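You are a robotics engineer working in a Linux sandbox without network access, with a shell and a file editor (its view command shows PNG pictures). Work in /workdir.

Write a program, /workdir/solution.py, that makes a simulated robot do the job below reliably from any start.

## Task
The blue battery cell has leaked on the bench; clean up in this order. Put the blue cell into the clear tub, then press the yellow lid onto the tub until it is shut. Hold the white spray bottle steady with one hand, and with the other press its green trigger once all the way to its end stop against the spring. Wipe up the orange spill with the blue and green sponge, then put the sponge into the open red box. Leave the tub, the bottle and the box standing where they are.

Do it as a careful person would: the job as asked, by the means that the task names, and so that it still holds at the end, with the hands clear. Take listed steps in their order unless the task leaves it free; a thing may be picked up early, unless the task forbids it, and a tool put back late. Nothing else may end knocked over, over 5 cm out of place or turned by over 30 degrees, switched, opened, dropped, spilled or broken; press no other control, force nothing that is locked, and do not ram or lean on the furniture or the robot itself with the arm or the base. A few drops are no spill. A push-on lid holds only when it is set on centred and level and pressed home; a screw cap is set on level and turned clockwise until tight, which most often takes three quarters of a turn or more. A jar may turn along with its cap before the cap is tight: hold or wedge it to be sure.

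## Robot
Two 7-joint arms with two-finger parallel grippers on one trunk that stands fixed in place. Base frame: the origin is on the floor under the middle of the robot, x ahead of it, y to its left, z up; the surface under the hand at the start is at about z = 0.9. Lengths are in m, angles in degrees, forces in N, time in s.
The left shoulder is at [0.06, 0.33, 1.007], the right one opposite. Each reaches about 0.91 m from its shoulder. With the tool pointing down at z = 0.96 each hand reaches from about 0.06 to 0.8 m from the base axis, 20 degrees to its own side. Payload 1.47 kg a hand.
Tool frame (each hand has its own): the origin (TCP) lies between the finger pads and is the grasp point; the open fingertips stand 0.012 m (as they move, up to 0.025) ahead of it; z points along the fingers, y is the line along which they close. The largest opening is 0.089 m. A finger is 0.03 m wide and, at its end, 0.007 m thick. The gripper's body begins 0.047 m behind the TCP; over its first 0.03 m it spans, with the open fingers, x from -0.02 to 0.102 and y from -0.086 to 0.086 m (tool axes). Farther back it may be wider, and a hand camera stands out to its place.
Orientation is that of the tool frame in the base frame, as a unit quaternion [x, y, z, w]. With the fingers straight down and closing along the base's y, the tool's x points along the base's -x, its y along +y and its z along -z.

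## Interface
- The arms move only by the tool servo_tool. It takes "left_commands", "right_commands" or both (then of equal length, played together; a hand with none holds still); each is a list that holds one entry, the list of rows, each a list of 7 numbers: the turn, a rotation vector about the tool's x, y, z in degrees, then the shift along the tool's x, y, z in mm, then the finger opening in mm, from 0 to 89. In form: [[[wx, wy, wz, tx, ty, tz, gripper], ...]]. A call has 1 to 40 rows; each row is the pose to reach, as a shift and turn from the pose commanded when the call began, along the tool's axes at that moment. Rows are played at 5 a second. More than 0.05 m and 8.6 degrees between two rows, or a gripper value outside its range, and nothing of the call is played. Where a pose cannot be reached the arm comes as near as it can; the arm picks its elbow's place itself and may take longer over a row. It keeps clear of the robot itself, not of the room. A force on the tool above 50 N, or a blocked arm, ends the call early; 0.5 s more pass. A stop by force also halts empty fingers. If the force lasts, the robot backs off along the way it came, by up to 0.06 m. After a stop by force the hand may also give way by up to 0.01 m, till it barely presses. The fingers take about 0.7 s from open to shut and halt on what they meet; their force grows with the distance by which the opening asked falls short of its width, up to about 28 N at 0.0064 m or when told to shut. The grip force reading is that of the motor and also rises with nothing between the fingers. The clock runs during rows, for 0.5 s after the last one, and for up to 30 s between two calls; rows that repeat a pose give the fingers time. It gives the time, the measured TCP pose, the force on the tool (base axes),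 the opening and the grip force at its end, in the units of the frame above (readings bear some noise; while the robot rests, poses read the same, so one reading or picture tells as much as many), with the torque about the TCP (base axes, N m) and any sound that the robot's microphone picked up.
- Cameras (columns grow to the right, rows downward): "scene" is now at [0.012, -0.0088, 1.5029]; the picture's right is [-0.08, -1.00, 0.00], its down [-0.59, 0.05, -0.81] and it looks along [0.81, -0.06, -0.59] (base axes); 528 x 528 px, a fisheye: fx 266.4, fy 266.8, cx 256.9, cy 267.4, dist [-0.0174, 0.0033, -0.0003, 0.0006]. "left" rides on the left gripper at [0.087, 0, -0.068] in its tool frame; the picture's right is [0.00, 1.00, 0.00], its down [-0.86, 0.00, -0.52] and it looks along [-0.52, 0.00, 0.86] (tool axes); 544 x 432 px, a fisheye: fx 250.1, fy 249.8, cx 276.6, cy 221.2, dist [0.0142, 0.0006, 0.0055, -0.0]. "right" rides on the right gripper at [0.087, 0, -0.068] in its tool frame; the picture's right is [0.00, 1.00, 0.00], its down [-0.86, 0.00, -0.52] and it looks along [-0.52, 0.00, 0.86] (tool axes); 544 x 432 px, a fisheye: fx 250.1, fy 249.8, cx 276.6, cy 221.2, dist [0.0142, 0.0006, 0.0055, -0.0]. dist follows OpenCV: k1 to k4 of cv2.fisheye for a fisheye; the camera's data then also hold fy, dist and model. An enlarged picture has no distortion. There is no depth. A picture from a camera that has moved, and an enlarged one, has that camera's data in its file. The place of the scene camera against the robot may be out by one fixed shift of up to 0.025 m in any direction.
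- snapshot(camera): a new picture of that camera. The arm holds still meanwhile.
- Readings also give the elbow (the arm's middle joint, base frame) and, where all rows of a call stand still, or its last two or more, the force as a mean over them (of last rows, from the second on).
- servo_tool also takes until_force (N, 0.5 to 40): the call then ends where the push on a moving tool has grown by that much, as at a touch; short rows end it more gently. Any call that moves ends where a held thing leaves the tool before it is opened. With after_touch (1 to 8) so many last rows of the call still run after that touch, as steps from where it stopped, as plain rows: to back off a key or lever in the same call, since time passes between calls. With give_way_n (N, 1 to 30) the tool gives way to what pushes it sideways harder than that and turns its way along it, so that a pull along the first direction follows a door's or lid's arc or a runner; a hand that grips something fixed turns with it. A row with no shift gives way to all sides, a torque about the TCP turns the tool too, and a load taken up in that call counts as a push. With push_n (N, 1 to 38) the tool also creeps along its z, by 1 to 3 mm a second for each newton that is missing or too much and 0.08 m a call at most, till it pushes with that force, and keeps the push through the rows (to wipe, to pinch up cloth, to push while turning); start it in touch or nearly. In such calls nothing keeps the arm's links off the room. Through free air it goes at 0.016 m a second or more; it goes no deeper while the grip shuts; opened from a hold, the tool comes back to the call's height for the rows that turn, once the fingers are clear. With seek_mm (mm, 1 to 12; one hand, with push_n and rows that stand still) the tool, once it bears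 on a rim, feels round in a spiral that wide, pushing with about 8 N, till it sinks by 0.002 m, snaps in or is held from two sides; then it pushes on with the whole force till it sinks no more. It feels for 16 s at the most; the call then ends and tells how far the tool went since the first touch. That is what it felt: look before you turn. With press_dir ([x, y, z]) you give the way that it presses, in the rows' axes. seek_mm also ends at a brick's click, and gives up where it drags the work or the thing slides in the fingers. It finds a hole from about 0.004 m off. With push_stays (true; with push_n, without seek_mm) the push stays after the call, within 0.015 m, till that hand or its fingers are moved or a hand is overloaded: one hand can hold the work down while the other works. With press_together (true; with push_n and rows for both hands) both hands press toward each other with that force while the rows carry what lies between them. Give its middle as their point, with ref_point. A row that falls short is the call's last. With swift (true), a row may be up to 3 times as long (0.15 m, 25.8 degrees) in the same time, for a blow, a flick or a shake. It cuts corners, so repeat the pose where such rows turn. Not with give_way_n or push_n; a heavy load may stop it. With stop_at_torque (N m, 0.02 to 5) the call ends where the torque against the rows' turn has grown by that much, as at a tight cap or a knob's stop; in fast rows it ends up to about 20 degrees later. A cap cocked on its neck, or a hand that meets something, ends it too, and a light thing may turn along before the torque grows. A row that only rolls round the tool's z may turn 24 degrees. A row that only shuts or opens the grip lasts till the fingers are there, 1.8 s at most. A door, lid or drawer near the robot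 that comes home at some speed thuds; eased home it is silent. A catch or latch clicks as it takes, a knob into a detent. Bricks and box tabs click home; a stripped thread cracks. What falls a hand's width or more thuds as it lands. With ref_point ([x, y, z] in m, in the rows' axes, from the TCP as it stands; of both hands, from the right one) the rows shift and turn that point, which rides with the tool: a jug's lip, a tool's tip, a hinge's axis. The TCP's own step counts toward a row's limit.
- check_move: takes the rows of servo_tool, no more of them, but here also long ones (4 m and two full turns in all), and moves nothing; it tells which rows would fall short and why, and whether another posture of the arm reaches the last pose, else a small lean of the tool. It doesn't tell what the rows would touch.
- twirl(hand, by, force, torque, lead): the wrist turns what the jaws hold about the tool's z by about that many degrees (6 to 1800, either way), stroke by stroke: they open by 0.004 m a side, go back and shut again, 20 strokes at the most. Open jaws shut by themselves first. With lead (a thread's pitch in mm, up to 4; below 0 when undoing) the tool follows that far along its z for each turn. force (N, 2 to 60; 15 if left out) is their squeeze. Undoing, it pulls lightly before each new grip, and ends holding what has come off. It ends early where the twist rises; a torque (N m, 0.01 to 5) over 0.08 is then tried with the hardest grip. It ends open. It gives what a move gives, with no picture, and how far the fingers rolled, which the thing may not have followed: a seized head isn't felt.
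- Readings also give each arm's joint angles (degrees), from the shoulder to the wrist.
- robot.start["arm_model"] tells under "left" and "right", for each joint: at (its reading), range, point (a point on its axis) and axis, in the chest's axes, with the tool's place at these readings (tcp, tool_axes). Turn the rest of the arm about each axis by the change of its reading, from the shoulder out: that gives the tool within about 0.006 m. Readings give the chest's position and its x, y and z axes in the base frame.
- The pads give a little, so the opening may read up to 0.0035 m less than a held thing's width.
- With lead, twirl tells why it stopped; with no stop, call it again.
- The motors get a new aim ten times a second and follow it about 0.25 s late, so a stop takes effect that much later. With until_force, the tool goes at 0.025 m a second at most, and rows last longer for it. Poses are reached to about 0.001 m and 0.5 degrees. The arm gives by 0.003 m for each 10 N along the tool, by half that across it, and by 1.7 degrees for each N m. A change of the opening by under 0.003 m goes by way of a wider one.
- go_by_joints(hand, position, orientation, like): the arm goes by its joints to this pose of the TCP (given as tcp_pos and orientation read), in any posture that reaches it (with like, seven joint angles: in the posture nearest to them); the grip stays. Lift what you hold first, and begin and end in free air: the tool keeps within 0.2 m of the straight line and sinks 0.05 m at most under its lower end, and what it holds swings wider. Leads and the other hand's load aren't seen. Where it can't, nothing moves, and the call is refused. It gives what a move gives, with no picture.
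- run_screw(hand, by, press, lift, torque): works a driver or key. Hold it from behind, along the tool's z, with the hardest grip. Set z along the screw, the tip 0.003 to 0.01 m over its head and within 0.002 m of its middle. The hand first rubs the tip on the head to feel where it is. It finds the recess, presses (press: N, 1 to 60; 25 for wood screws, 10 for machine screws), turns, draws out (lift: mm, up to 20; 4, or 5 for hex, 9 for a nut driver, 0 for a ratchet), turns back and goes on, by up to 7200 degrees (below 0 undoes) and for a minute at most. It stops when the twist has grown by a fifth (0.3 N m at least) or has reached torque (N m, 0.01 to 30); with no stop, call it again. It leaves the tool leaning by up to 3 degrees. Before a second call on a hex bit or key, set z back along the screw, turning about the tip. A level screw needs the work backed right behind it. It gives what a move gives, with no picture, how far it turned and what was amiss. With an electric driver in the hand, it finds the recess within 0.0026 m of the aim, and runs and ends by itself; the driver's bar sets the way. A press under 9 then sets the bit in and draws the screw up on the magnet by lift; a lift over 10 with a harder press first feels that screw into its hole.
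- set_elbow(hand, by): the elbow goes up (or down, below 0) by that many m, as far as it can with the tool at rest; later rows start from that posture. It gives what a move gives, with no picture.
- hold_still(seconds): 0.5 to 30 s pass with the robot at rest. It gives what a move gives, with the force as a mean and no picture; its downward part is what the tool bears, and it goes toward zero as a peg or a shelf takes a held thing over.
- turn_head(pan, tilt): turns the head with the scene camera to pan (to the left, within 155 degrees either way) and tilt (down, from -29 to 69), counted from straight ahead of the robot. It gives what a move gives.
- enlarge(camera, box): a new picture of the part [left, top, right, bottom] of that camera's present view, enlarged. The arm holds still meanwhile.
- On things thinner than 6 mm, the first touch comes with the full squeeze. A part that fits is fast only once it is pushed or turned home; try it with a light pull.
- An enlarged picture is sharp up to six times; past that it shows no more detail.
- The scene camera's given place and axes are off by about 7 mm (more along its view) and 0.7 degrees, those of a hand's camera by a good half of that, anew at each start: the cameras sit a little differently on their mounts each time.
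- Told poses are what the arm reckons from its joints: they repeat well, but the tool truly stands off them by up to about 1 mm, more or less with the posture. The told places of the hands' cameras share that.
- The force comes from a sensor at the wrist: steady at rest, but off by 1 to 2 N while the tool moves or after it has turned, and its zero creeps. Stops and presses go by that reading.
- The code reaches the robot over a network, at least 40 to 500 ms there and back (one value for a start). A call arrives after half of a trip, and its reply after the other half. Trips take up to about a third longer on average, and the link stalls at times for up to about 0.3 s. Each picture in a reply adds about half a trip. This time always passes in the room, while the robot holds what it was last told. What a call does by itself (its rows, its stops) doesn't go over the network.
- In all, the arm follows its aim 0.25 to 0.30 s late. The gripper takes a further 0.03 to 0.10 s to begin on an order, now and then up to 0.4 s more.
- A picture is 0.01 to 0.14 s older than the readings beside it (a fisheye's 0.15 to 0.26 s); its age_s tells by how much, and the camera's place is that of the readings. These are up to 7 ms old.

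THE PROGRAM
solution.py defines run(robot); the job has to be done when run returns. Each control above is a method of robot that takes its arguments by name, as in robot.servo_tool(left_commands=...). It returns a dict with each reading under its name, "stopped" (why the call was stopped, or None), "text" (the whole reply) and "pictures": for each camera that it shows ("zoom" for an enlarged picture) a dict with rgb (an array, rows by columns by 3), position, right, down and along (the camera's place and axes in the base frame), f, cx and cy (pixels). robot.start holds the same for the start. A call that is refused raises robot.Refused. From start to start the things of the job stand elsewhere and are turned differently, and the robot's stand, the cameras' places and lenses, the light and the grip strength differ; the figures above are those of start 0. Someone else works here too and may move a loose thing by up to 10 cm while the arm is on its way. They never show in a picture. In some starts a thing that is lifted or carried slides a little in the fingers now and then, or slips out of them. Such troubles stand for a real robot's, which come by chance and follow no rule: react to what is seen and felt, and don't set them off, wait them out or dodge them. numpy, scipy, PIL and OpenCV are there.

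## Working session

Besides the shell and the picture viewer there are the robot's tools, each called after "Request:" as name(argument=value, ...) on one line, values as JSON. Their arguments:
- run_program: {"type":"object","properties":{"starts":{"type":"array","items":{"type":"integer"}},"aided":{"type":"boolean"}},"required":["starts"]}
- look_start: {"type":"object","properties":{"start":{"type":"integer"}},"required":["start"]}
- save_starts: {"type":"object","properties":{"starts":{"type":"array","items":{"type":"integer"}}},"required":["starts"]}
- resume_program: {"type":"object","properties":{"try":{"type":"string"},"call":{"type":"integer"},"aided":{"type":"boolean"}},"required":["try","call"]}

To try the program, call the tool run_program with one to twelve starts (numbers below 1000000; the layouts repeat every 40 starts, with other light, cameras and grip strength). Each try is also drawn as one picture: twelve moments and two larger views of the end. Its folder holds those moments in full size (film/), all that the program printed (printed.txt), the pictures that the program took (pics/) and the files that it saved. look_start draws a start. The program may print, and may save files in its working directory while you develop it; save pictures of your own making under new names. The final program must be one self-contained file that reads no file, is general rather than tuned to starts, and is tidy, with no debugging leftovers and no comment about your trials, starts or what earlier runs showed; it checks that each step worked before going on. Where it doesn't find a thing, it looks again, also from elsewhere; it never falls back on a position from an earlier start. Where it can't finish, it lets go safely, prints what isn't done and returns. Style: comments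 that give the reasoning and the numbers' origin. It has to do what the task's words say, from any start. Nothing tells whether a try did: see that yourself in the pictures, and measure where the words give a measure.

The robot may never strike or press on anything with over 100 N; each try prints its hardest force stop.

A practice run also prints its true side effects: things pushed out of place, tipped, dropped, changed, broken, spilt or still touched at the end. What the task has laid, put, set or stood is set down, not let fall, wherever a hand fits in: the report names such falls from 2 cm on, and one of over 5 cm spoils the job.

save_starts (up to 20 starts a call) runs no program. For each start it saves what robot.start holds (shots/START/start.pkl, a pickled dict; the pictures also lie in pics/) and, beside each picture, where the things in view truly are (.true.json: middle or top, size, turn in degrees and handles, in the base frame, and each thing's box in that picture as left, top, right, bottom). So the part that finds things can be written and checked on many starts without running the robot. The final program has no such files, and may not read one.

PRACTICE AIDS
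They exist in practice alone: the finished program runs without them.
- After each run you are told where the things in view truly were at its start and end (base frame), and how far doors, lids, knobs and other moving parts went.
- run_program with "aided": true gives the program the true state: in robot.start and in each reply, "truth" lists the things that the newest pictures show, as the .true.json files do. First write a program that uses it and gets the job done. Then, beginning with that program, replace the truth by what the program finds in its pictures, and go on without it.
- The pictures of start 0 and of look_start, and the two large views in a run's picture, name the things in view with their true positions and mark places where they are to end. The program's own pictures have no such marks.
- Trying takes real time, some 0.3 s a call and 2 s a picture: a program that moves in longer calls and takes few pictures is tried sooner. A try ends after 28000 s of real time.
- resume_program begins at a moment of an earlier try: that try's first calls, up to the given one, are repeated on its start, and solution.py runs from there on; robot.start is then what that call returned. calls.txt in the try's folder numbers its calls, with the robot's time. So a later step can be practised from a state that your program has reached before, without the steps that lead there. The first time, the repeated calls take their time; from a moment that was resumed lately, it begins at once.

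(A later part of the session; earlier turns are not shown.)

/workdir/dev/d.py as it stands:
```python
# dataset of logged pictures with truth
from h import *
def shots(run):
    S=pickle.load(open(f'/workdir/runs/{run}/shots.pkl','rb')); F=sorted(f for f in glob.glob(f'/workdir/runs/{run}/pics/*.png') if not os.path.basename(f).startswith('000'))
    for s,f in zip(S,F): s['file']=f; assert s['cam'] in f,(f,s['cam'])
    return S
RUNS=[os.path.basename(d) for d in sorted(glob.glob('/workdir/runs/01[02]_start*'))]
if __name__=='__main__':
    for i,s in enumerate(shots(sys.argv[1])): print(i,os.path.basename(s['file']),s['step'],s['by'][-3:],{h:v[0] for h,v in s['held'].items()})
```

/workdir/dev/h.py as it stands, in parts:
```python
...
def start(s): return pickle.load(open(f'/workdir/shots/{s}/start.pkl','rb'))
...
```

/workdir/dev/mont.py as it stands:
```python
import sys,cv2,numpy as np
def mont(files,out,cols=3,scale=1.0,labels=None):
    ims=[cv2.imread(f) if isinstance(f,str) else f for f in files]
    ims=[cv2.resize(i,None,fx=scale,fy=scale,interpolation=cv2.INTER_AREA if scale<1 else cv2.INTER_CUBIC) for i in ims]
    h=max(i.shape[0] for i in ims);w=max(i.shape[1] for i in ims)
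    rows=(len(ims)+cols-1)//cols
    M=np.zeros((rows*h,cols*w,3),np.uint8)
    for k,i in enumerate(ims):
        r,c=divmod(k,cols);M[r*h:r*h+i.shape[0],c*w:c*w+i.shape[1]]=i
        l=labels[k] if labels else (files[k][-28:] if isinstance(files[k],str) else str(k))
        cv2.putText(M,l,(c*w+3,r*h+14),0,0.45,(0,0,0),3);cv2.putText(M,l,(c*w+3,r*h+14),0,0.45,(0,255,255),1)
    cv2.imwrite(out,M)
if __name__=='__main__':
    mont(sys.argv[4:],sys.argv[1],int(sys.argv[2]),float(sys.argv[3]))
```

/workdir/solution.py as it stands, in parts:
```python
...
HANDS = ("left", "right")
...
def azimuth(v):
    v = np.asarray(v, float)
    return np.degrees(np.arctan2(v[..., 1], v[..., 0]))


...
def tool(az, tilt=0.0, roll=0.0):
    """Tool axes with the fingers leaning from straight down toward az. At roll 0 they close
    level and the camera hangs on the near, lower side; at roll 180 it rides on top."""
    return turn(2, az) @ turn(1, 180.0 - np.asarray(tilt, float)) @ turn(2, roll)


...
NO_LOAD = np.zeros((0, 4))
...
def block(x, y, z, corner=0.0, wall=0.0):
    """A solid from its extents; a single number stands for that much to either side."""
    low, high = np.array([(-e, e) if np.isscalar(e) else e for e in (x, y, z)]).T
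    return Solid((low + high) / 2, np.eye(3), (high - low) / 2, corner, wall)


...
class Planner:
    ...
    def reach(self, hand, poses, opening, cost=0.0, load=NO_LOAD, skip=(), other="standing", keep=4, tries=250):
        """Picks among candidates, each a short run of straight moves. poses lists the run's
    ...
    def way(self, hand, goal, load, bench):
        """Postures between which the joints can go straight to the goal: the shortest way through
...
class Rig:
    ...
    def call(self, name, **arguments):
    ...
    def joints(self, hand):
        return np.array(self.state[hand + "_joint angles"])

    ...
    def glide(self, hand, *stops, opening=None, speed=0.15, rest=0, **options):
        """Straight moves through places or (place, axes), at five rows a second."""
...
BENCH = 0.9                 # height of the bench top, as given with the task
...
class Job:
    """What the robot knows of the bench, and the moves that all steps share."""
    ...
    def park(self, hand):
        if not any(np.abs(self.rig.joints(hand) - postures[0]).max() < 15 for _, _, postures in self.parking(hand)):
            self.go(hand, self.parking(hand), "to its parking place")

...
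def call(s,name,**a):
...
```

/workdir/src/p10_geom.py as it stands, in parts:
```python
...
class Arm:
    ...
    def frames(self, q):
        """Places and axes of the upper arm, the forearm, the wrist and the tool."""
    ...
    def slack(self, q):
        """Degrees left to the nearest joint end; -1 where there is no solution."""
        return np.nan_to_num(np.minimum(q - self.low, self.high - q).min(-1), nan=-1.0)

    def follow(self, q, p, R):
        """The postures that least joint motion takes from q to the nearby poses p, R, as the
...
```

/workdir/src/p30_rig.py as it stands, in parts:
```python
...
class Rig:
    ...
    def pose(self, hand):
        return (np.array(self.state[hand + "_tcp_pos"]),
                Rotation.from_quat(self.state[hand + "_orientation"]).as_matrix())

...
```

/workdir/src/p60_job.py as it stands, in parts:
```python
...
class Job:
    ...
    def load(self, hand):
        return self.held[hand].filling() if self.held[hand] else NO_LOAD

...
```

```bash
cd /workdir; sed -n 136,162p runs/015_start25/log.txt | grep -v '^    [a-z^~]\|^    *\^\|^ *~' | cut -c1-200; sed -n 269,300p runs/015_start25/log.txt | cut -c1-150; echo ---36; n=$(grep -n "Traceback" runs/015_start36/log.txt | head -1| cut -d: -f1); sed -n "$((n-22)),$n p" runs/015_start36/log.txt | cut -c1-170; echo ---4;  n=$(grep -n "== spray" runs/015_start4/log.txt | cut -d: -f1); sed -n "$n,+50p" runs/015_start4/log.txt | grep -v '^  File\|^    [a-z^~]\|^    *\^\|^ *~' | cut -c1-160
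```

```text
100 servo l 170.5 [0.3438, 0.1703, 1.027] F [-0.2, -0.1, 1.3] w 0.0296 0.1  
101 go_by l 183.7 [0.2575, 0.4795, 0.9492] F [-0.8, -0.1, 1.2] w 0.0296 0.1 3.0 
102 go_by l 186.2 [-0.0025, 0.5705, 0.8802] F [-1.2, 0.4, 1.5] w 0.0296 0.1 1.0 
103 go_by l 187.9 [-0.2079, 0.449, 0.8405] F [-1.4, 1.0, 2.0] w 0.0296 0.1 1.0 
104 go_by l 190.1 [-0.1086, 0.1489, 0.8516] F [-0.9, 0.1, 4.1] w 0.0296 0.1 1.0 
105 go_by l 192.0 [0.1406, 0.1199, 0.9087] F [0.5, -0.4, 4.2] w 0.0296 0.0 0.0 
106 go_by l 193.4 [0.2098, 0.1201, 0.9061] F [-0.2, -0.4, 4.8] w 0.0296 0.1 1.0 
107 servo l 195.8 [0.2515, 0.12, 0.9047] F [0.0, -0.1, -0.1] w 0.0296 0.1  
108 servo l 197.3 [0.2515, 0.1199, 0.9052] F [0.3, -0.4, 2.1] w 0.0097 27.2  
109 servo l 199.2 [0.2712, 0.1202, 0.9644] F [0.2, 0.1, -0.3] w 0.0097 27.4  
      moved tub lid [0.317, 0.12, 0.905] -> [0.337, 0.12, 0.963] tilt 2 yaw -89.0 
Traceback (most recent call last):
  File "solution.py", line 2149, in logged
  File "solution.py", line 1717, in shut_the_tub
  File "solution.py", line 1629, in cover_tub
    (p, R), (over, _) = job.approach(hand, "tub", lambda tub: cover_runs(tub, job.held[hand]), 0.015, ("tub",))
  File "solution.py", line 1178, in approach
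  File "solution.py", line 1052, in go
<run_path>.Trouble: the left hand finds no way to the tub

== spray cpu 55
192 go_by l 335.3 [0.5026, 0.2205, 1.1259] F [-0.4, -1.0, 0.3] w 0.0 20.2 4.0 
193 go_by l 337.2 [0.4442, 0.3699, 1.2063] F [-0.6, -0.8, 0.2] w 0.0 20.0 1.0 
194 go_by l 339.2 [0.319, 0.4675, 1.2782] F [-0.4, -0.5, 0.3] w 0.0 19.7 0.0 
195 go_by l 341.2 [0.1599, 0.4999, 1.3201] F [1.0, 0.8, -1.0] w 0.0 20.3 0.0 
196 go_by r 343.1 [0.3243, -0.4561, 1.2466] F [0.1, -0.1, -0.8] w 0.0889 0.0 1.0 
198 snapshot {'camera': 'right'} 39
   spot bottle 39 False q 0.32
199 go_by r 347.1 [0.3314, -0.3809, 1.1976] F [0.0, -0.3, -1.1] w 0.0889 0.0 1.0 
200 go_by r 348.9 [0.3357, -0.3, 1.2227] F [0.0, 0.2, -1.1] w 0.0889 0.1 10.0 
201 go_by r 350.2 [0.3362, -0.3001, 1.1628] F [0.1, 0.1, -1.0] w 0.0889 0.1 0.0 
203 snapshot {'camera': 'right'} 40
   spot bottle 40 False q 0.34
   note bottle [ 0.3388 -0.4597  0.9   ] 104 up [0. 0. 1.] err [1. 2. 0.] 2
   find bottle [39, 40] 0.125 True q 0.69
204 go_by r 355.0 [0.3389, -0.325, 1.1566] F [-0.1, -0.4, -0.6] w 0.0889 0.1 1.0 
206 snapshot {'camera': 'right'} 41
   note bottle [ 0.3415 -0.462   0.9   ] 107 up [0. 0. 1.] err [ 4. -1.  0.] 5
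   spot bottle 41 True q 0.66
207 go_by r 359.1 [0.3031, -0.3937, 1.1941] F [-0.1, 0.2, -1.2] w 0.0889 0.0 0.0 
208 go_by r 360.9 [0.2716, -0.4688, 1.2406] F [0.1, 0.1, -1.0] w 0.0889 0.1 29.0 
209 go_by r 362.6 [0.2715, -0.4691, 1.2406] F [-0.1, 0.0, -1.0] w 0.0889 0.0 0.0 
211 snapshot {'camera': 'right'} 42
   note bottle [ 0.338  -0.4597  0.9   ] 102 up [0. 0. 1.] err [0. 2. 0.] -0
   spot bottle 42 True q 0.68
212 servo r 367.2 [0.2714, -0.469, 1.2405] F [-0.2, -0.1, -0.9] w 0.0601 0.0  
213 go_by r 369.2 [0.3449, -0.4926, 1.2298] F [0.2, -0.2, -1.1] w 0.0601 0.0 4.0 
215 snapshot {'camera': 'right'} 43
   note bottle [ 0.3382 -0.4598  0.9   ] 102 up [0. 0. 1.] err [0. 2. 0.] 0
   spot bottle 43 True q 0.24
216 servo r 372.2 [0.3448, -0.4927, 1.2288] F [0.2, -0.2, -1.1] w 0.0601 0.1  
217 servo r 375.9 [0.3418, -0.474, 1.1612] F [0.0, 0.0, 0.1] w 0.0601 0.1  
---36
72 go_by l 126.9 [0.3722, 0.1712, 1.0274] F [-0.1, -0.2, 0.1] w 0.0279 0.1 0.0 
74 snapshot {'camera': 'left'} 17
   note lid [0.4203 0.2007 0.9   ] 0 up [0. 0. 1.] err [0. 1. 0.] 0
   spot lid 17 True q 0.98
75 servo l 133.1 [0.3716, 0.1711, 1.0263] F [0.0, -0.3, 0.3] w 0.0693 0.1  
76 go_by l 134.8 [0.4228, 0.1626, 1.0252] F [0.2, -0.5, -0.2] w 0.0693 0.1 2.0 
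77 go_by l 136.3 [0.4838, 0.176, 0.9908] F [0.0, -0.5, -0.4] w 0.0693 0.1 2.0 
79 snapshot {'camera': 'left'} 18
   note lid [0.4201 0.2023 0.9   ] 0 up [0. 0. 1.] err [0. 2. 0.] 0
   spot lid 18 True q 0.98
80 servo l 139.5 [0.4838, 0.1792, 0.9412] F [0.2, -0.3, 0.3] w 0.0693 0.0  
81 servo l 141.1 [0.4836, 0.1791, 0.9209] F [0.0, 0.2, 0.1] w 0.0693 0.0  
82 servo l 144.3 [0.3667, 0.2224, 0.9212] F [0.3, 0.0, -0.1] w 0.0693 0.0  
      moved tub lid [0.42, 0.2, 0.905] -> [0.314, 0.241, 0.905] tilt 0 yaw -88.0 
83 servo l 145.9 [0.3774, 0.2179, 1.0017] F [0.1, 0.0, -0.3] w 0.0693 0.0  
   note lid [0.3164 0.2407 0.9   ] 0 up [0. 0. 1.] err [ 2. -0.  0.] 0
84 go_by l 147.8 [0.3159, 0.2033, 1.024] F [-0.2, 0.2, 0.4] w 0.0693 0.0 0.0 
85 go_by l 149.4 [0.2678, 0.2103, 1.0262] F [-0.2, 0.2, 0.2] w 0.0693 0.1 0.0 
87 snapshot {'camera': 'left'} 19
   note lid [0.314  0.2407 0.9   ] 0 up [0. 0. 1.] err [ 0. -0.  0.] 0
   spot lid 19 True q 0.98
88 servo l 152.6 [0.268, 0.2103, 1.0264] F [-0.1, 0.2, -0.1] w 0.0303 0.1  
Traceback (most recent call last):
---4
== spray cpu 30
122 go_by l 190.9 [0.5869, 0.4867, 1.1689] F [-0.2, 0.1, 0.0] w 0.0 22.8 0.0 
123 go_by l 192.5 [0.3567, 0.5803, 1.2655] F [-0.3, -0.1, 0.1] w 0.0 23.0 1.0 
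124 go_by l 194.2 [0.1597, 0.4999, 1.3198] F [-0.3, 0.0, 0.2] w 0.0 22.2 1.0 
125 go_by r 196.2 [0.4918, -0.4562, 1.2459] F [-0.3, -2.1, -0.9] w 0.0887 0.1 1.0 
127 snapshot {'camera': 'right'} 23
   note bottle [ 0.5458 -0.42    0.9   ] -106 up [0. 0. 1.] err [2. 1. 0.] 1
   spot bottle 23 True q 0.71
128 go_by r 199.7 [0.4792, -0.3888, 1.243] F [-0.4, -0.7, -0.6] w 0.0887 0.1 0.0 
129 go_by r 201.2 [0.4912, -0.3211, 1.2011] F [-0.1, 1.0, -1.2] w 0.0887 0.0 1.0 
131 snapshot {'camera': 'right'} 24
   note bottle [ 0.5437 -0.4212  0.9   ] -105 up [0. 0. 1.] err [-1. -0.  0.] 2
   spot bottle 24 True q 0.71
132 servo l 205.1 [0.1602, 0.5002, 1.3198] F [-0.2, 0.1, 0.1] w 0.06 0.0  
133 go_by r 206.8 [0.3442, -0.4586, 1.2923] F [0.0, 0.1, -1.0] w 0.0887 0.0 0.0 
134 go_by r 208.6 [0.1594, -0.5, 1.3199] F [0.2, -1.3, -1.1] w 0.0887 0.0 0.0 
135 go_by l 210.6 [0.4386, 0.1912, 1.3413] F [-0.2, 0.2, -0.2] w 0.06 0.1 3.0 
136 go_by l 212.4 [0.5115, -0.1749, 1.2266] F [0.0, 0.2, 0.2] w 0.06 0.0 2.0 
137 go_by l 214.5 [0.5442, -0.338, 1.1074] F [-0.4, 0.1, 0.1] w 0.06 0.0 1.0 
139 snapshot {'camera': 'left'} 25
   spot bottle 25 False q 0.35
140 go_by l 217.7 [0.6005, -0.2862, 1.1797] F [0.1, -0.1, 0.1] w 0.06 0.0 1.0 
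141 go_by l 219.3 [0.6555, -0.2032, 1.2809] F [-0.1, 0.4, 0.0] w 0.06 0.0 2.0 
142 go_by l 221.2 [0.5816, -0.265, 1.2208] F [0.2, -0.3, 0.3] w 0.06 0.0 2.0 
143 go_by l 223.1 [0.4891, -0.3228, 1.2013] F [0.4, -0.1, 0.2] w 0.06 0.1 1.0 
145 snapshot {'camera': 'left'} 26
   note bottle [ 0.544  -0.4219  0.9   ] -105 up [0. 0. 1.] err [-0. -1.  0.] 2
   spot bottle 26 True q 0.71
Traceback (most recent call last):
<run_path>.Trouble: the left hand finds no way to the bottle

147 go_by l 228.2 [0.5807, -0.1013, 1.2492] F [-0.3, 0.1, 0.1] w 0.06 0.0 1.0 
148 go_by l 230.1 [0.55, 0.1732, 1.3279] F [-0.3, 0.2, 0.1] w 0.06 0.1 2.0 
149 go_by l 232.0 [0.3828, 0.4015, 1.3576] F [-0.3, 0.0, 0.0] w 0.06 0.1 1.0 
150 go_by l 234.0 [0.1596, 0.4999, 1.32] F [-0.1, 0.0, 0.1] w 0.06 0.2 1.0 
151 go_by l 235.8 [0.2856, 0.3166, 1.3321] F [-0.3, 0.0, 0.2] w 0.06 0.1 2.0 
153 snapshot {'camera': 'left'} 27
154 servo l 238.6 [0.2859, 0.3858, 1.3321] F [-0.4, -0.6, -0.1] w 0.06 0.0  
156 snapshot {'camera': 'left'} 28
157 servo l 241.5 [0.3459, 0.3524, 1.332] F [-0.2, 0.1, 0.1] w 0.06 0.0  
159 snapshot {'camera': 'left'} 29
```

```bash
cd /workdir; grep -n "go_by" runs/015_start*/log.txt | awk '{n=NF; for(i=1;i<=NF;i++) if($i=="w"){d=$(i+3)+0; if(d>12) print $1,$3,$4,d}}' | head -60; grep -c go_by runs/015_start*/log.txt; grep -n "efused" runs/015_start*/calls.txt | head; sed -n 133,137p runs/015_start17/calls.txt | cut -c1-400; tail -5 /tmp/c.txt
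```

```text
runs/015_start1/log.txt:305:225 l 428.2 29
runs/015_start17/log.txt:184:135 l 201.2 53
runs/015_start17/log.txt:336:272 l 405.1 75
runs/015_start25/log.txt:289:208 r 360.9 29
runs/015_start3/log.txt:34:36 l 43.2 13
runs/015_start4/log.txt:253:200 r 297.4 118
runs/015_start4/log.txt:258:203 r 303.0 14
runs/015_start4/log.txt:267:210 r 312.8 25
runs/015_start5/log.txt:58:48 l 83.6 14
runs/015_start1/log.txt:89
runs/015_start10/log.txt:138
runs/015_start17/log.txt:141
runs/015_start25/log.txt:120
runs/015_start3/log.txt:74
runs/015_start36/log.txt:121
runs/015_start4/log.txt:132
runs/015_start5/log.txt:93
133 197.6 s go_by_joints
134 199.3 s go_by_joints
135 201.2 s go_by_joints
136 203.0 s go_by_joints
137 204.6 s hold_still
0 5 [shut_the_tub: there is no way to pinch the lid] [spray: the two hands cannot both reach the bottle] [wipe: there is no way to take the sponge] [box_the_sponge: there is no way to take the sponge] sink -3 rest 19 beyond 300 deg 671 rows 32  25s
6 6 11 [spray: the two hands cannot both reach the bottle] 17 r>a55 z1.13 l>a30 z1.03 18 sink -6 rest 36 beyond -17 deg 1915 rows 200  53s
8 5 13 17 [wipe: there is no way to take the sponge] [box_the_sponge: there is no way to take the sponge] sink -3 rest 19 beyond 105 deg 1581 rows 136  43s
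21 6 [shut_the_tub: there is no way to pinch the lid] 19 21 r>a90 z1.10 12 sink 19 rest 19 beyond -8 deg 2481 rows 123  62s
28 5 18 14 [wipe: there is no way to take the sponge] [box_the_sponge: there is no way to take the sponge] sink -3 rest 19 beyond 367 deg 1889 rows 140  44s
```

```bash
cd /workdir; sed -n 54,66p runs/015_start25/log.txt | cut -c1-130; n=$(grep -n "moved spray bottle" runs/015_start4/log.txt | head -1 | cut -d: -f1); sed -n "$((n-8)),$((n+40))p" runs/015_start4/log.txt | cut -c1-140; tail -1 /tmp/c.txt
```

```text
== tub_the_cell cpu 25
45 go_by r 83.0 [0.4483, -0.5157, 1.3059] F [0.2, -0.1, -0.6] w 0.0889 0.1 1.0 
46 go_by r 85.1 [0.1606, -0.4993, 1.3194] F [0.1, -0.1, -0.3] w 0.0889 0.0 1.0 
47 go_by l 87.1 [0.5083, 0.1104, 1.1094] F [-1.0, -2.4, 3.3] w 0.0889 0.0 1.0 
49 snapshot {'camera': 'left'} 12
   note tub [0.56   0.0845 0.9   ] 0 up [0. 0. 1.] err [0. 2. 0.] 0
   find tub [12] 0.02 True q 0.58
50 servo l 91.0 [0.5084, 0.1106, 1.109] F [-1.1, -2.1, 3.1] w 0.0601 0.1  
51 go_by l 93.2 [0.4241, 0.2217, 0.9864] F [-1.2, -0.8, 0.7] w 0.0601 0.2 0.0 
      moved sample tub [0.56, 0.083, 0.941] -> [0.473, 0.039, 0.941] tilt 0 yaw -156.0 
52 go_by l 95.2 [0.3473, 0.342, 1.0334] F [-1.9, 1.1, -0.1] w 0.0601 0.1 2.0 
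53 go_by l 96.9 [0.3919, 0.0721, 1.0267] F [-0.2, 0.9, 0.6] w 0.0601 0.1 1.0 
55 snapshot {'camera': 'left'} 13
194 go_by l 286.7 [0.1609, 0.4999, 1.3194] F [-0.5, 0.2, -0.2] w 0.06 0.1 1.0 
195 go_by r 288.4 [0.5991, -0.3884, 1.3492] F [-1.0, -2.2, -1.8] w 0.0887 0.0 1.0 
196 go_by r 290.0 [0.4843, -0.5229, 1.2006] F [-1.1, -3.0, -1.8] w 0.0887 0.1 2.0 
198 snapshot {'camera': 'right'} 39
   note bottle [ 0.5279 -0.4207  0.9   ] -82 up [0. 0. 1.] err [-16.   0.   0.] 25
   spot bottle 39 True q 0.50
199 go_by r 293.5 [0.4675, -0.5125, 1.1363] F [-1.1, -1.7, -1.5] w 0.0887 0.0 2.0 
200 go_by r 297.4 [0.4309, -0.4794, 1.2017] F [-0.1, -0.1, -1.6] w 0.0887 0.1 118.0 
      moved spray bottle [0.543, -0.425, 1.035] -> [0.452, -0.419, 1.035] tilt 0 yaw 137.0 
      moved spray bottle trigger [0.532, -0.461, 1.125] -> [0.479, -0.444, 1.125] tilt None yaw None -0.0
201 go_by r 299.3 [0.4264, -0.5035, 0.9825] F [-0.8, -1.5, -1.2] w 0.0887 0.0 4.0 
202 go_by r 301.2 [0.4207, -0.5568, 1.0319] F [-1.0, -1.4, -1.2] w 0.0887 0.1 1.0 
203 go_by r 303.0 [0.4306, -0.4795, 1.2018] F [-0.2, 0.2, -1.5] w 0.0887 0.2 14.0 
205 snapshot {'camera': 'right'} 40
   spot bottle 40 False q 0.03
206 go_by r 306.6 [0.4545, -0.57, 1.2183] F [-0.9, -2.1, -1.8] w 0.0887 0.0 5.0 
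207 go_by r 308.6 [0.5163, -0.4205, 1.2587] F [-0.8, -3.9, -2.5] w 0.0887 0.0 0.0 
209 snapshot {'camera': 'right'} 41
   spot bottle 41 False q 0.04
   note bottle [ 0.4478 -0.4152  0.9   ] -42 up [0. 0. 1.] err [-1.  1.  0.] 1
   find bottle [40, 41] 0.125 True q 0.70
210 go_by r 312.8 [0.4897, -0.3323, 1.2239] F [-0.2, -3.8, -2.5] w 0.0887 0.1 25.0 
211 go_by r 314.2 [0.4901, -0.3321, 1.2239] F [-0.2, -3.8, -2.6] w 0.0887 0.1 1.0 
213 snapshot {'camera': 'right'} 42
   note bottle [ 0.4492 -0.4153  0.9   ] -47 up [0. 0. 1.] err [0. 1. 0.] -4
   spot bottle 42 True q 0.67
214 servo l 318.6 [0.16, 0.4999, 1.3195] F [-0.4, 0.1, 0.0] w 0.06 0.0  
215 go_by r 320.4 [0.3411, -0.3033, 1.3539] F [-0.4, -2.1, -2.3] w 0.0887 0.0 1.0 
216 go_by r 322.0 [0.2067, -0.3835, 1.3851] F [-0.2, -1.3, -1.4] w 0.0887 0.1 1.0 
217 go_by r 323.7 [0.1603, -0.5004, 1.3199] F [-0.5, -1.1, -0.7] w 0.0887 0.1 0.0 
218 go_by l 325.6 [0.5959, 0.3652, 1.2613] F [-0.3, -0.3, -0.2] w 0.06 0.1 0.0 
219 go_by l 327.6 [0.3913, -0.354, 1.1914] F [0.1, 0.2, -0.1] w 0.06 0.2 1.0 
221 snapshot {'camera': 'left'} 43
   note bottle [ 0.4487 -0.4162  0.9   ] -44 up [0. 0. 1.] err [-0. -0.  0.] -1
   spot bottle 43 True q 0.61
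222 servo l 330.1 [0.3888, -0.3577, 1.1897] F [-0.2, 0.1, -0.1] w 0.06 0.0  
223 servo l 333.6 [0.4327, -0.4003, 1.1555] F [-0.2, 0.2, 0.1] w 0.06 0.0  
224 servo l 335.0 [0.4326, -0.4003, 1.1547] F [-0.4, -0.5, 0.0] w 0.024 28.0  
225 servo r 336.5 [0.16, -0.4999, 1.32] F [-0.1, -1.1, -0.7] w 0.0 22.7  
226 go_by r 338.2 [0.2638, -0.5291, 1.2804] F [-0.5, -3.1, -1.5] w 0.0 22.8 0.0 
227 go_by r 339.7 [0.344, -0.5713, 1.2166] F [-1.0, -4.5, -2.0] w 0.0 22.4 6.0 
228 go_by r 341.4 [0.4576, -0.5289, 1.1293] F [-1.5, -5.1, -1.4] w 0.0 22.5 4.0 
229 go_by r 342.9 [0.5252, -0.4941, 1.1094] F [-1.8, -3.6, -0.9] w 0.0 22.4 0.0 
230 servo r 344.8 [0.5065, -0.4781, 1.1088] F [-2.0, -3.7, -0.9] w 0.0 22.6  
231 servo l 346.1 [0.4326, -0.4001, 1.1547] F [-0.1, 0.0, 0.1] w 0.024 27.8  
232 servo l 347.5 [0.4326, -0.4001, 1.1547] F [0.0, -0.1, 0.2] w 0.024 28.2  
233 servo l 348.8 [0.4315, -0.4001, 1.1549] F [-2.0, 1.6, -0.1] w 0.024 27.8  
      moved spray bottle trigger [0.478, -0.444, 1.125] -> [0.477, -0.444, 1.125] tilt None yaw None 0.8
234 servo l 350.2 [0.4312, -0.4, 1.1549] F [-3.9, 3.6, 0.1] w 0.024 27.6  
31 5 12 18 [wipe: there is no way to take the sponge] [box_the_sponge: there is no way to take the sponge] sink -3 rest 19 beyond 105 deg 2049 rows 139  30s
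```

```bash
cd /workdir/dev; cat > k2.py <<'E'
from v import *
np.set_printoptions(precision=3,suppress=True,linewidth=200)
for run,a,b in (('015_start25',41,42),('015_start4',39,40),('015_start4',41,42)):
    S=shots(run); h=S[a]['cam']; q0,q1=(np.array(S[k]['state'][h+'_joint angles']) for k in (a,b)); arm=ARMS[h]
    print(run,h,q0,q1)
    Q=np.linspace(q0,q1,int(np.abs(q1-q0).max()/50)+2)
    for u,w in zip(Q,Q[1:]):
        P=arm.pose(np.linspace(u,w,11))[0]; print('  ',w.round(),P[-1],'sink %.3f'%(min(P[0,2],P[-1,2])-P[:,2].min()),'slack',arm.slack(w).round())
print(ARMS['left'].low,ARMS['left'].high)
E
python3 k2.py; cat g1.py | head -40
```

```text
015_start25 right [ -8.4 -27.3  42.7 126.1 -43.9 108.4 113.9] [  8.3 -63.7 -23.1 120.8  -9.3  88.  113.4]
   [ -0. -46.  10. 123. -27.  98. 114.] [ 0.304 -0.394  1.193] sink 0.000 slack 58.0
   [  8. -64. -23. 121.  -9.  88. 113.] [ 0.271 -0.469  1.241] sink 0.000 slack 52.0
015_start4 right [-114.1   22.9   83.2   85.9   30.2   96.   -19.1] [-153.1   57.5  137.3  130.    -5.2   52.9 -112.5]
   [-134.   40.  110.  108.   12.   74.  -66.] [ 0.469 -0.516  1.153] sink 0.000 slack 41.0
   [-153.   58.  137.  130.   -5.   53. -112.] [ 0.431 -0.479  1.202] sink 0.000 slack 22.0
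015_start4 right [-148.9  -29.3   95.5   46.4   36.2  124.5  -30.1] [-129.8  -52.9   78.2   46.    14.7  131.5  -17.4]
   [-130.  -53.   78.   46.   15.  132.  -17.] [ 0.49  -0.332  1.224] sink 0.002 slack 45.0
[-175. -116. -175.   -3. -175.  -95. -175.] [175. 118. 175. 181. 175. 178. 175.]
def run(robot):
    job=Job(robot); STATE['job']=job; rig=job.rig; upd(robot.start)
    rig.call('turn_head',pan=0,tilt=45); job.lookout(); job.eyes.view('scene')
    lid=TRUTH['tub lid']; dev_world(job,lid)
    for k in NAMES: job.note(locate(k,None,job))
    for h in HANDS: job.park(h)
    rng=np.random.default_rng(int(job.things['cell'].p[0]*1e4)); D=[]; hand='left'
    def leg(q,tag):
        q0=rig.joints(hand); t0=rig.state['t']
        try: rig.swing(hand,q); ok=1
        except Trouble as e: ok=0
        D.append((tag,ok,q0,q,rig.joints(hand),rig.state['t']-t0,rig.joints('right'))); pickle.dump(D,open('legs.pkl','wb')); return ok
    while rig.state['t']<130:
        p=rng.uniform((0.12,-0.35,1.0),(0.88,0.55,1.25)); R=tool(azimuth(p-[0,0.3,0])+rng.normal(0,50),rng.choice([0,10,30,50,90]),rng.uniform(0,360))
        f=job.plan.reach(hand,[(p[None],R[None])],0.089)
        if not f: continue
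        try: W=job.plan.way(hand,f[0][2][0])
        except Trouble: continue
        for q in W:
            if leg(q,'plain'): continue
            if leg(q,'again'): continue
            q0=rig.joints(hand); ok=1
            for s in (0.5,0.8,1.0):
                ok=leg(q0+s*(q-q0),f'part{s}')
                if not ok: break
            if not ok: break
    print(len(D),sum(1-d[1] for d in D))
```

```bash
cd /workdir/dev; ls ../runs/*/legs.pkl; cat > k3.py <<'E'
from v import *
np.set_printoptions(precision=3,suppress=True,linewidth=200)
arm=ARMS['right']
for q in ([-114.1,22.9,83.2,85.9,30.2,96,-19.1],[-134,40,110,108,12,74,-66],[-153.1,57.5,137.3,130,-5.2,52.9,-112.5]):
    print([f[0] for f in arm.frames(np.array(q,float))])
import glob
D=[d for f in sorted(glob.glob('/workdir/runs/*/legs.pkl')) for d in pickle.load(open(f,'rb'))]
print(len(D)); arm=ARMS['left']
for d in D:
    tag,ok,q0,q,q1=d[:5]; q0,q,q1=map(np.array,(q0,q,q1)); dev=np.abs(q1-q).max()
    if dev>8:
        P=arm.pose(np.linspace(q0,q,21))[0]; f=arm.follow(q0,*arm.pose(q))[0]
        print(tag,ok,'len %.0f dev %.0f'%(np.abs(q-q0).max(),dev),q0.round(),q.round(),q1.round(),'sink %.2f'%(min(P[0,2],P[-1,2])-P[:,2].min()))
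E
python3 k3.py | head -50; grep -h -A3 "go_by_joints was refused" ../runs/01*/log.txt | head
```

```text
../runs/011_start1/legs.pkl
../runs/011_start2/legs.pkl
../runs/011_start3/legs.pkl
../runs/011_start5/legs.pkl
../runs/011_start9/legs.pkl
[array([ 0.06 , -0.33 ,  1.007]), array([ 0.059, -0.461,  1.275]), array([ 0.332, -0.667,  1.353]), array([ 0.484, -0.523,  1.201])]
[array([ 0.06 , -0.33 ,  1.007]), array([-0.026, -0.49 ,  1.243]), array([ 0.289, -0.637,  1.295]), array([ 0.468, -0.522,  1.15 ])]
[array([ 0.06 , -0.33 ,  1.007]), array([-0.126, -0.464,  1.197]), array([ 0.201, -0.536,  1.304]), array([ 0.431, -0.479,  1.202])]
229
plain 0 len 111 dev 111 [ 40.  -7.  -6. 107. -10.  31.  -6.] [ -15.  -30.   76.  163.  101.  -41. -110.] [ 40.  -7.  -6. 107. -10.  31.  -6.] sink 0.00
again 0 len 111 dev 111 [ 40.  -7.  -6. 107. -10.  31.  -6.] [ -15.  -30.   76.  163.  101.  -41. -110.] [ 40.  -7.  -6. 107. -10.  31.  -6.] sink 0.00
part1.0 0 len 24 dev 24 [ -5. -26.  60. 152.  77. -26. -87.] [ -15.  -30.   76.  163.  101.  -41. -110.] [ -5. -26.  60. 152.  77. -26. -87.] sink 0.00
plain 1 len 122 dev 47 [  44.  -69.  -26.  152.  146.  -66. -124.] [  68.  -69.  -48.  108.   48.   55. -123.] [  22.  -26.  -50.  106.   95.  101. -136.] sink 0.00
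plain 1 len 56 dev 70 [ 12. -56. -32. 169. 159.  25.  44.] [ 67. -75. -54. 136. 145. -12.  90.] [ 47. -62. -43. 152.  90.  10. 160.] sink 0.00
plain 0 len 84 dev 84 [ 77. -55. -58. 135. -98.  27.  21.] [  98.  -61.  -85.  155. -145.  -57.  -18.] [ 77. -55. -58. 135. -98.  27.  21.] sink 0.00
again 0 len 84 dev 84 [ 77. -55. -58. 135. -98.  27.  21.] [  98.  -61.  -85.  155. -145.  -57.  -18.] [ 77. -55. -58. 135. -98.  27.  21.] sink 0.00
plain 0 len 120 dev 120 [  56.  -49.  -21.   72.  -33.  151. -138.] [ 36.  14.   5.  65.  87.  46. -63.] [  56.  -49.  -21.   72.  -33.  151. -138.] sink 0.00
again 0 len 120 dev 120 [  56.  -49.  -21.   72.  -33.  151. -138.] [ 36.  14.   5.  65.  87.  46. -63.] [  56.  -49.  -21.   72.  -33.  151. -138.] sink 0.00
part0.8 0 len 36 dev 36 [  46.  -17.   -8.   68.   27.   99. -100.] [ 40.   2.  -0.  67.  63.  67. -78.] [  46.  -17.   -8.   68.   27.   99. -100.] sink 0.00
plain 1 len 58 dev 37 [-37.  -7.  91. 115.  16.  39.  83.] [ -5. -52.  49. 153.  50. -18. 138.] [ 27. -30.  32. 144.  74. -43. 101.] sink 0.01
plain 1 len 123 dev 9 [ 27. -30.  32. 144.  74. -43. 101.] [56.  5. 15. 96. -1. 79. 66.] [47.  5. 24. 96. -2. 79. 67.] sink 0.00
plain 1 len 71 dev 55 [-148.  -69.   75.   75.   79.  101.  150.] [-100.  -92.   78.  104.   20.   30.  138.] [-98. -64.  91. 102. -34.  34. 174.] sink 0.01
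plain 1 len 190 dev 89 [  22.  -45.   -4.  144.  148.  -70. -100.] [-31. -66.  39. 144. 144. -16.  90.] [ 57. -40.  -8. 152.  80. -79. 133.] sink 0.00
plain 1 len 102 dev 58 [  -1.  -37.   40.  121.   43.   67. -112.] [-28. -63.  15. 140. -28.  12. -10.] [ 28. -58.  -4. 134. -86.  51.  24.] sink 0.00
plain 1 len 102 dev 13 [ 28. -58.  -4. 134. -86.  51.  24.] [ -54.  -72.  -38.  161. -123.  -35.  126.] [ -67.  -65.  -35.  163. -111.  -46.  115.] sink 0.00
plain 0 len 42 dev 42 [-93. -42. -18. 123.  18. 123. -95.] [-135.  -75.  -10.  131.   51.  125. -102.] [-93. -42. -18. 123.  18. 123. -95.] sink 0.00
again 0 len 42 dev 42 [-93. -42. -18. 123.  18. 123. -95.] [-135.  -75.  -10.  131.   51.  125. -102.] [-93. -42. -18. 123.  18. 123. -95.] sink 0.00
plain 0 len 72 dev 72 [  56.  -49.  -21.   72.  -33.  151. -138.] [  60.  -10.  -15.   80.  -90.   79. -167.] [  56.  -49.  -21.   72.  -33.  151. -138.] sink 0.00
again 0 len 72 dev 72 [  56.  -49.  -21.   72.  -33.  151. -138.] [  60.  -10.  -15.   80.  -90.   79. -167.] [  56.  -49.  -21.   72.  -33.  151. -138.] sink 0.00
plain 1 len 41 dev 8 [  65.   22.  -12.  102. -154.   35. -138.] [  82.    1.  -32.  103. -113.   76. -142.] [  74.    0.  -23.  103. -114.   76. -142.] sink 0.00
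plain 1 len 70 dev 182 [-12. -29.  39. 128. -48.   9.  -5.] [  7.  41.  58. 143. -50. -56.  -6.] [  61.   -4.    6.  144.  133.   61. -145.] sink 0.02
plain 1 len 125 dev 25 [  57.  -12.    9.  132.  112.   23. -131.] [ 19.  24.  16. 101.  43. -46.  -6.] [  1.  29.  41.  99.  42. -52. -17.] sink 0.02
<run_path>.Trouble: go_by_joints was refused: it found no way there; nothing moved

68 servo l 130.2 [0.1498, 0.1302, 0.9447] F [-0.1, 0.4, 0.0] w 0.0396 0.0  
      moved tub lid [0.216, 0.129, 0.943] -> [0.211, 0.129, 0.917] tilt 14 yaw -89.0 
--
<run_path>.Trouble: go_by_joints was refused: it found no way there; nothing moved

63 snapshot {'camera': 'scene'}
== wipe
--
```

```bash
cd /workdir; cat > dev/g2.py <<'E'
import pickle
def run(robot):
    job=Job(robot); rig=job.rig; T={t['name']:t for t in robot.start['truth']}
    seed=int(abs(rig.pose('left')[0][0])*1e4); rng=np.random.default_rng(seed); D=[]
    job.plan.obstacles['bench']=[block((0.2,2),2,(0,BENCH+0.0)),block((0.3,2),2,(0,BENCH+0.28))]
    for h in HANDS: job.park(h)
    hand='left'; arm=rig.arms[hand]
    def gbj(q,tag):
        q0=rig.joints(hand); p,R=arm.pose(q); t0=rig.state['t']
        try:
            st=rig.call("go_by_joints",hand=hand,position=p.tolist(),like=q.tolist(),orientation=Rotation.from_matrix(R).as_quat().tolist())['stopped']; rig.aim[hand]=rig.pose(hand); ok=2 if st else 1
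        except Refusal: ok=0
        D.append((tag,ok,q0,q,rig.joints(hand),rig.state['t']-t0))
    def rows(q):
        q0=rig.joints(hand); t0=rig.state['t']
        st=rig.glide(hand,*zip(*arm.pose(np.linspace(q0,q,4)[1:])),speed=0.2)
        D.append(('rows',2 if st else 1,q0,q,rig.joints(hand),rig.state['t']-t0))
    n=0
    while rig.state['t']<420:
        p=rng.uniform((0.1,-0.3,1.0),(0.75,0.6,1.42)); R=tool(azimuth(p-[0,0.3,0])+rng.normal(0,60),rng.choice([0,20,35,50,70,90]),rng.uniform(0,360))
        f=job.plan.reach(hand,[(p[None],R[None])],0.089)
        if not f: continue
        W=job.plan.way(hand,f[0][2][0],NO_LOAD,None)
        if W is None: continue
        n+=1; mode=n%3; fine=True
        for goal in W:
            s=rig.joints(hand)
            for q in np.linspace(s,goal,int(np.abs(goal-s).max()/(50,22,35)[mode])+2)[1:]:
                if mode==2:
                    rows(q)
                    if np.abs(rig.joints(hand)-q).max()>5: gbj(q,'null')
                else: gbj(q,('p50','p22')[mode])
                if np.abs(rig.joints(hand)-q).max()>14: fine=False; break
            if not fine: break
        pickle.dump(D,open('legs2.pkl','wb'))
    print(len(D))
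E
cp solution.py /tmp/sol015.py; cat src/p*.py dev/g2.py > solution.py
```

```text
(no output)
```

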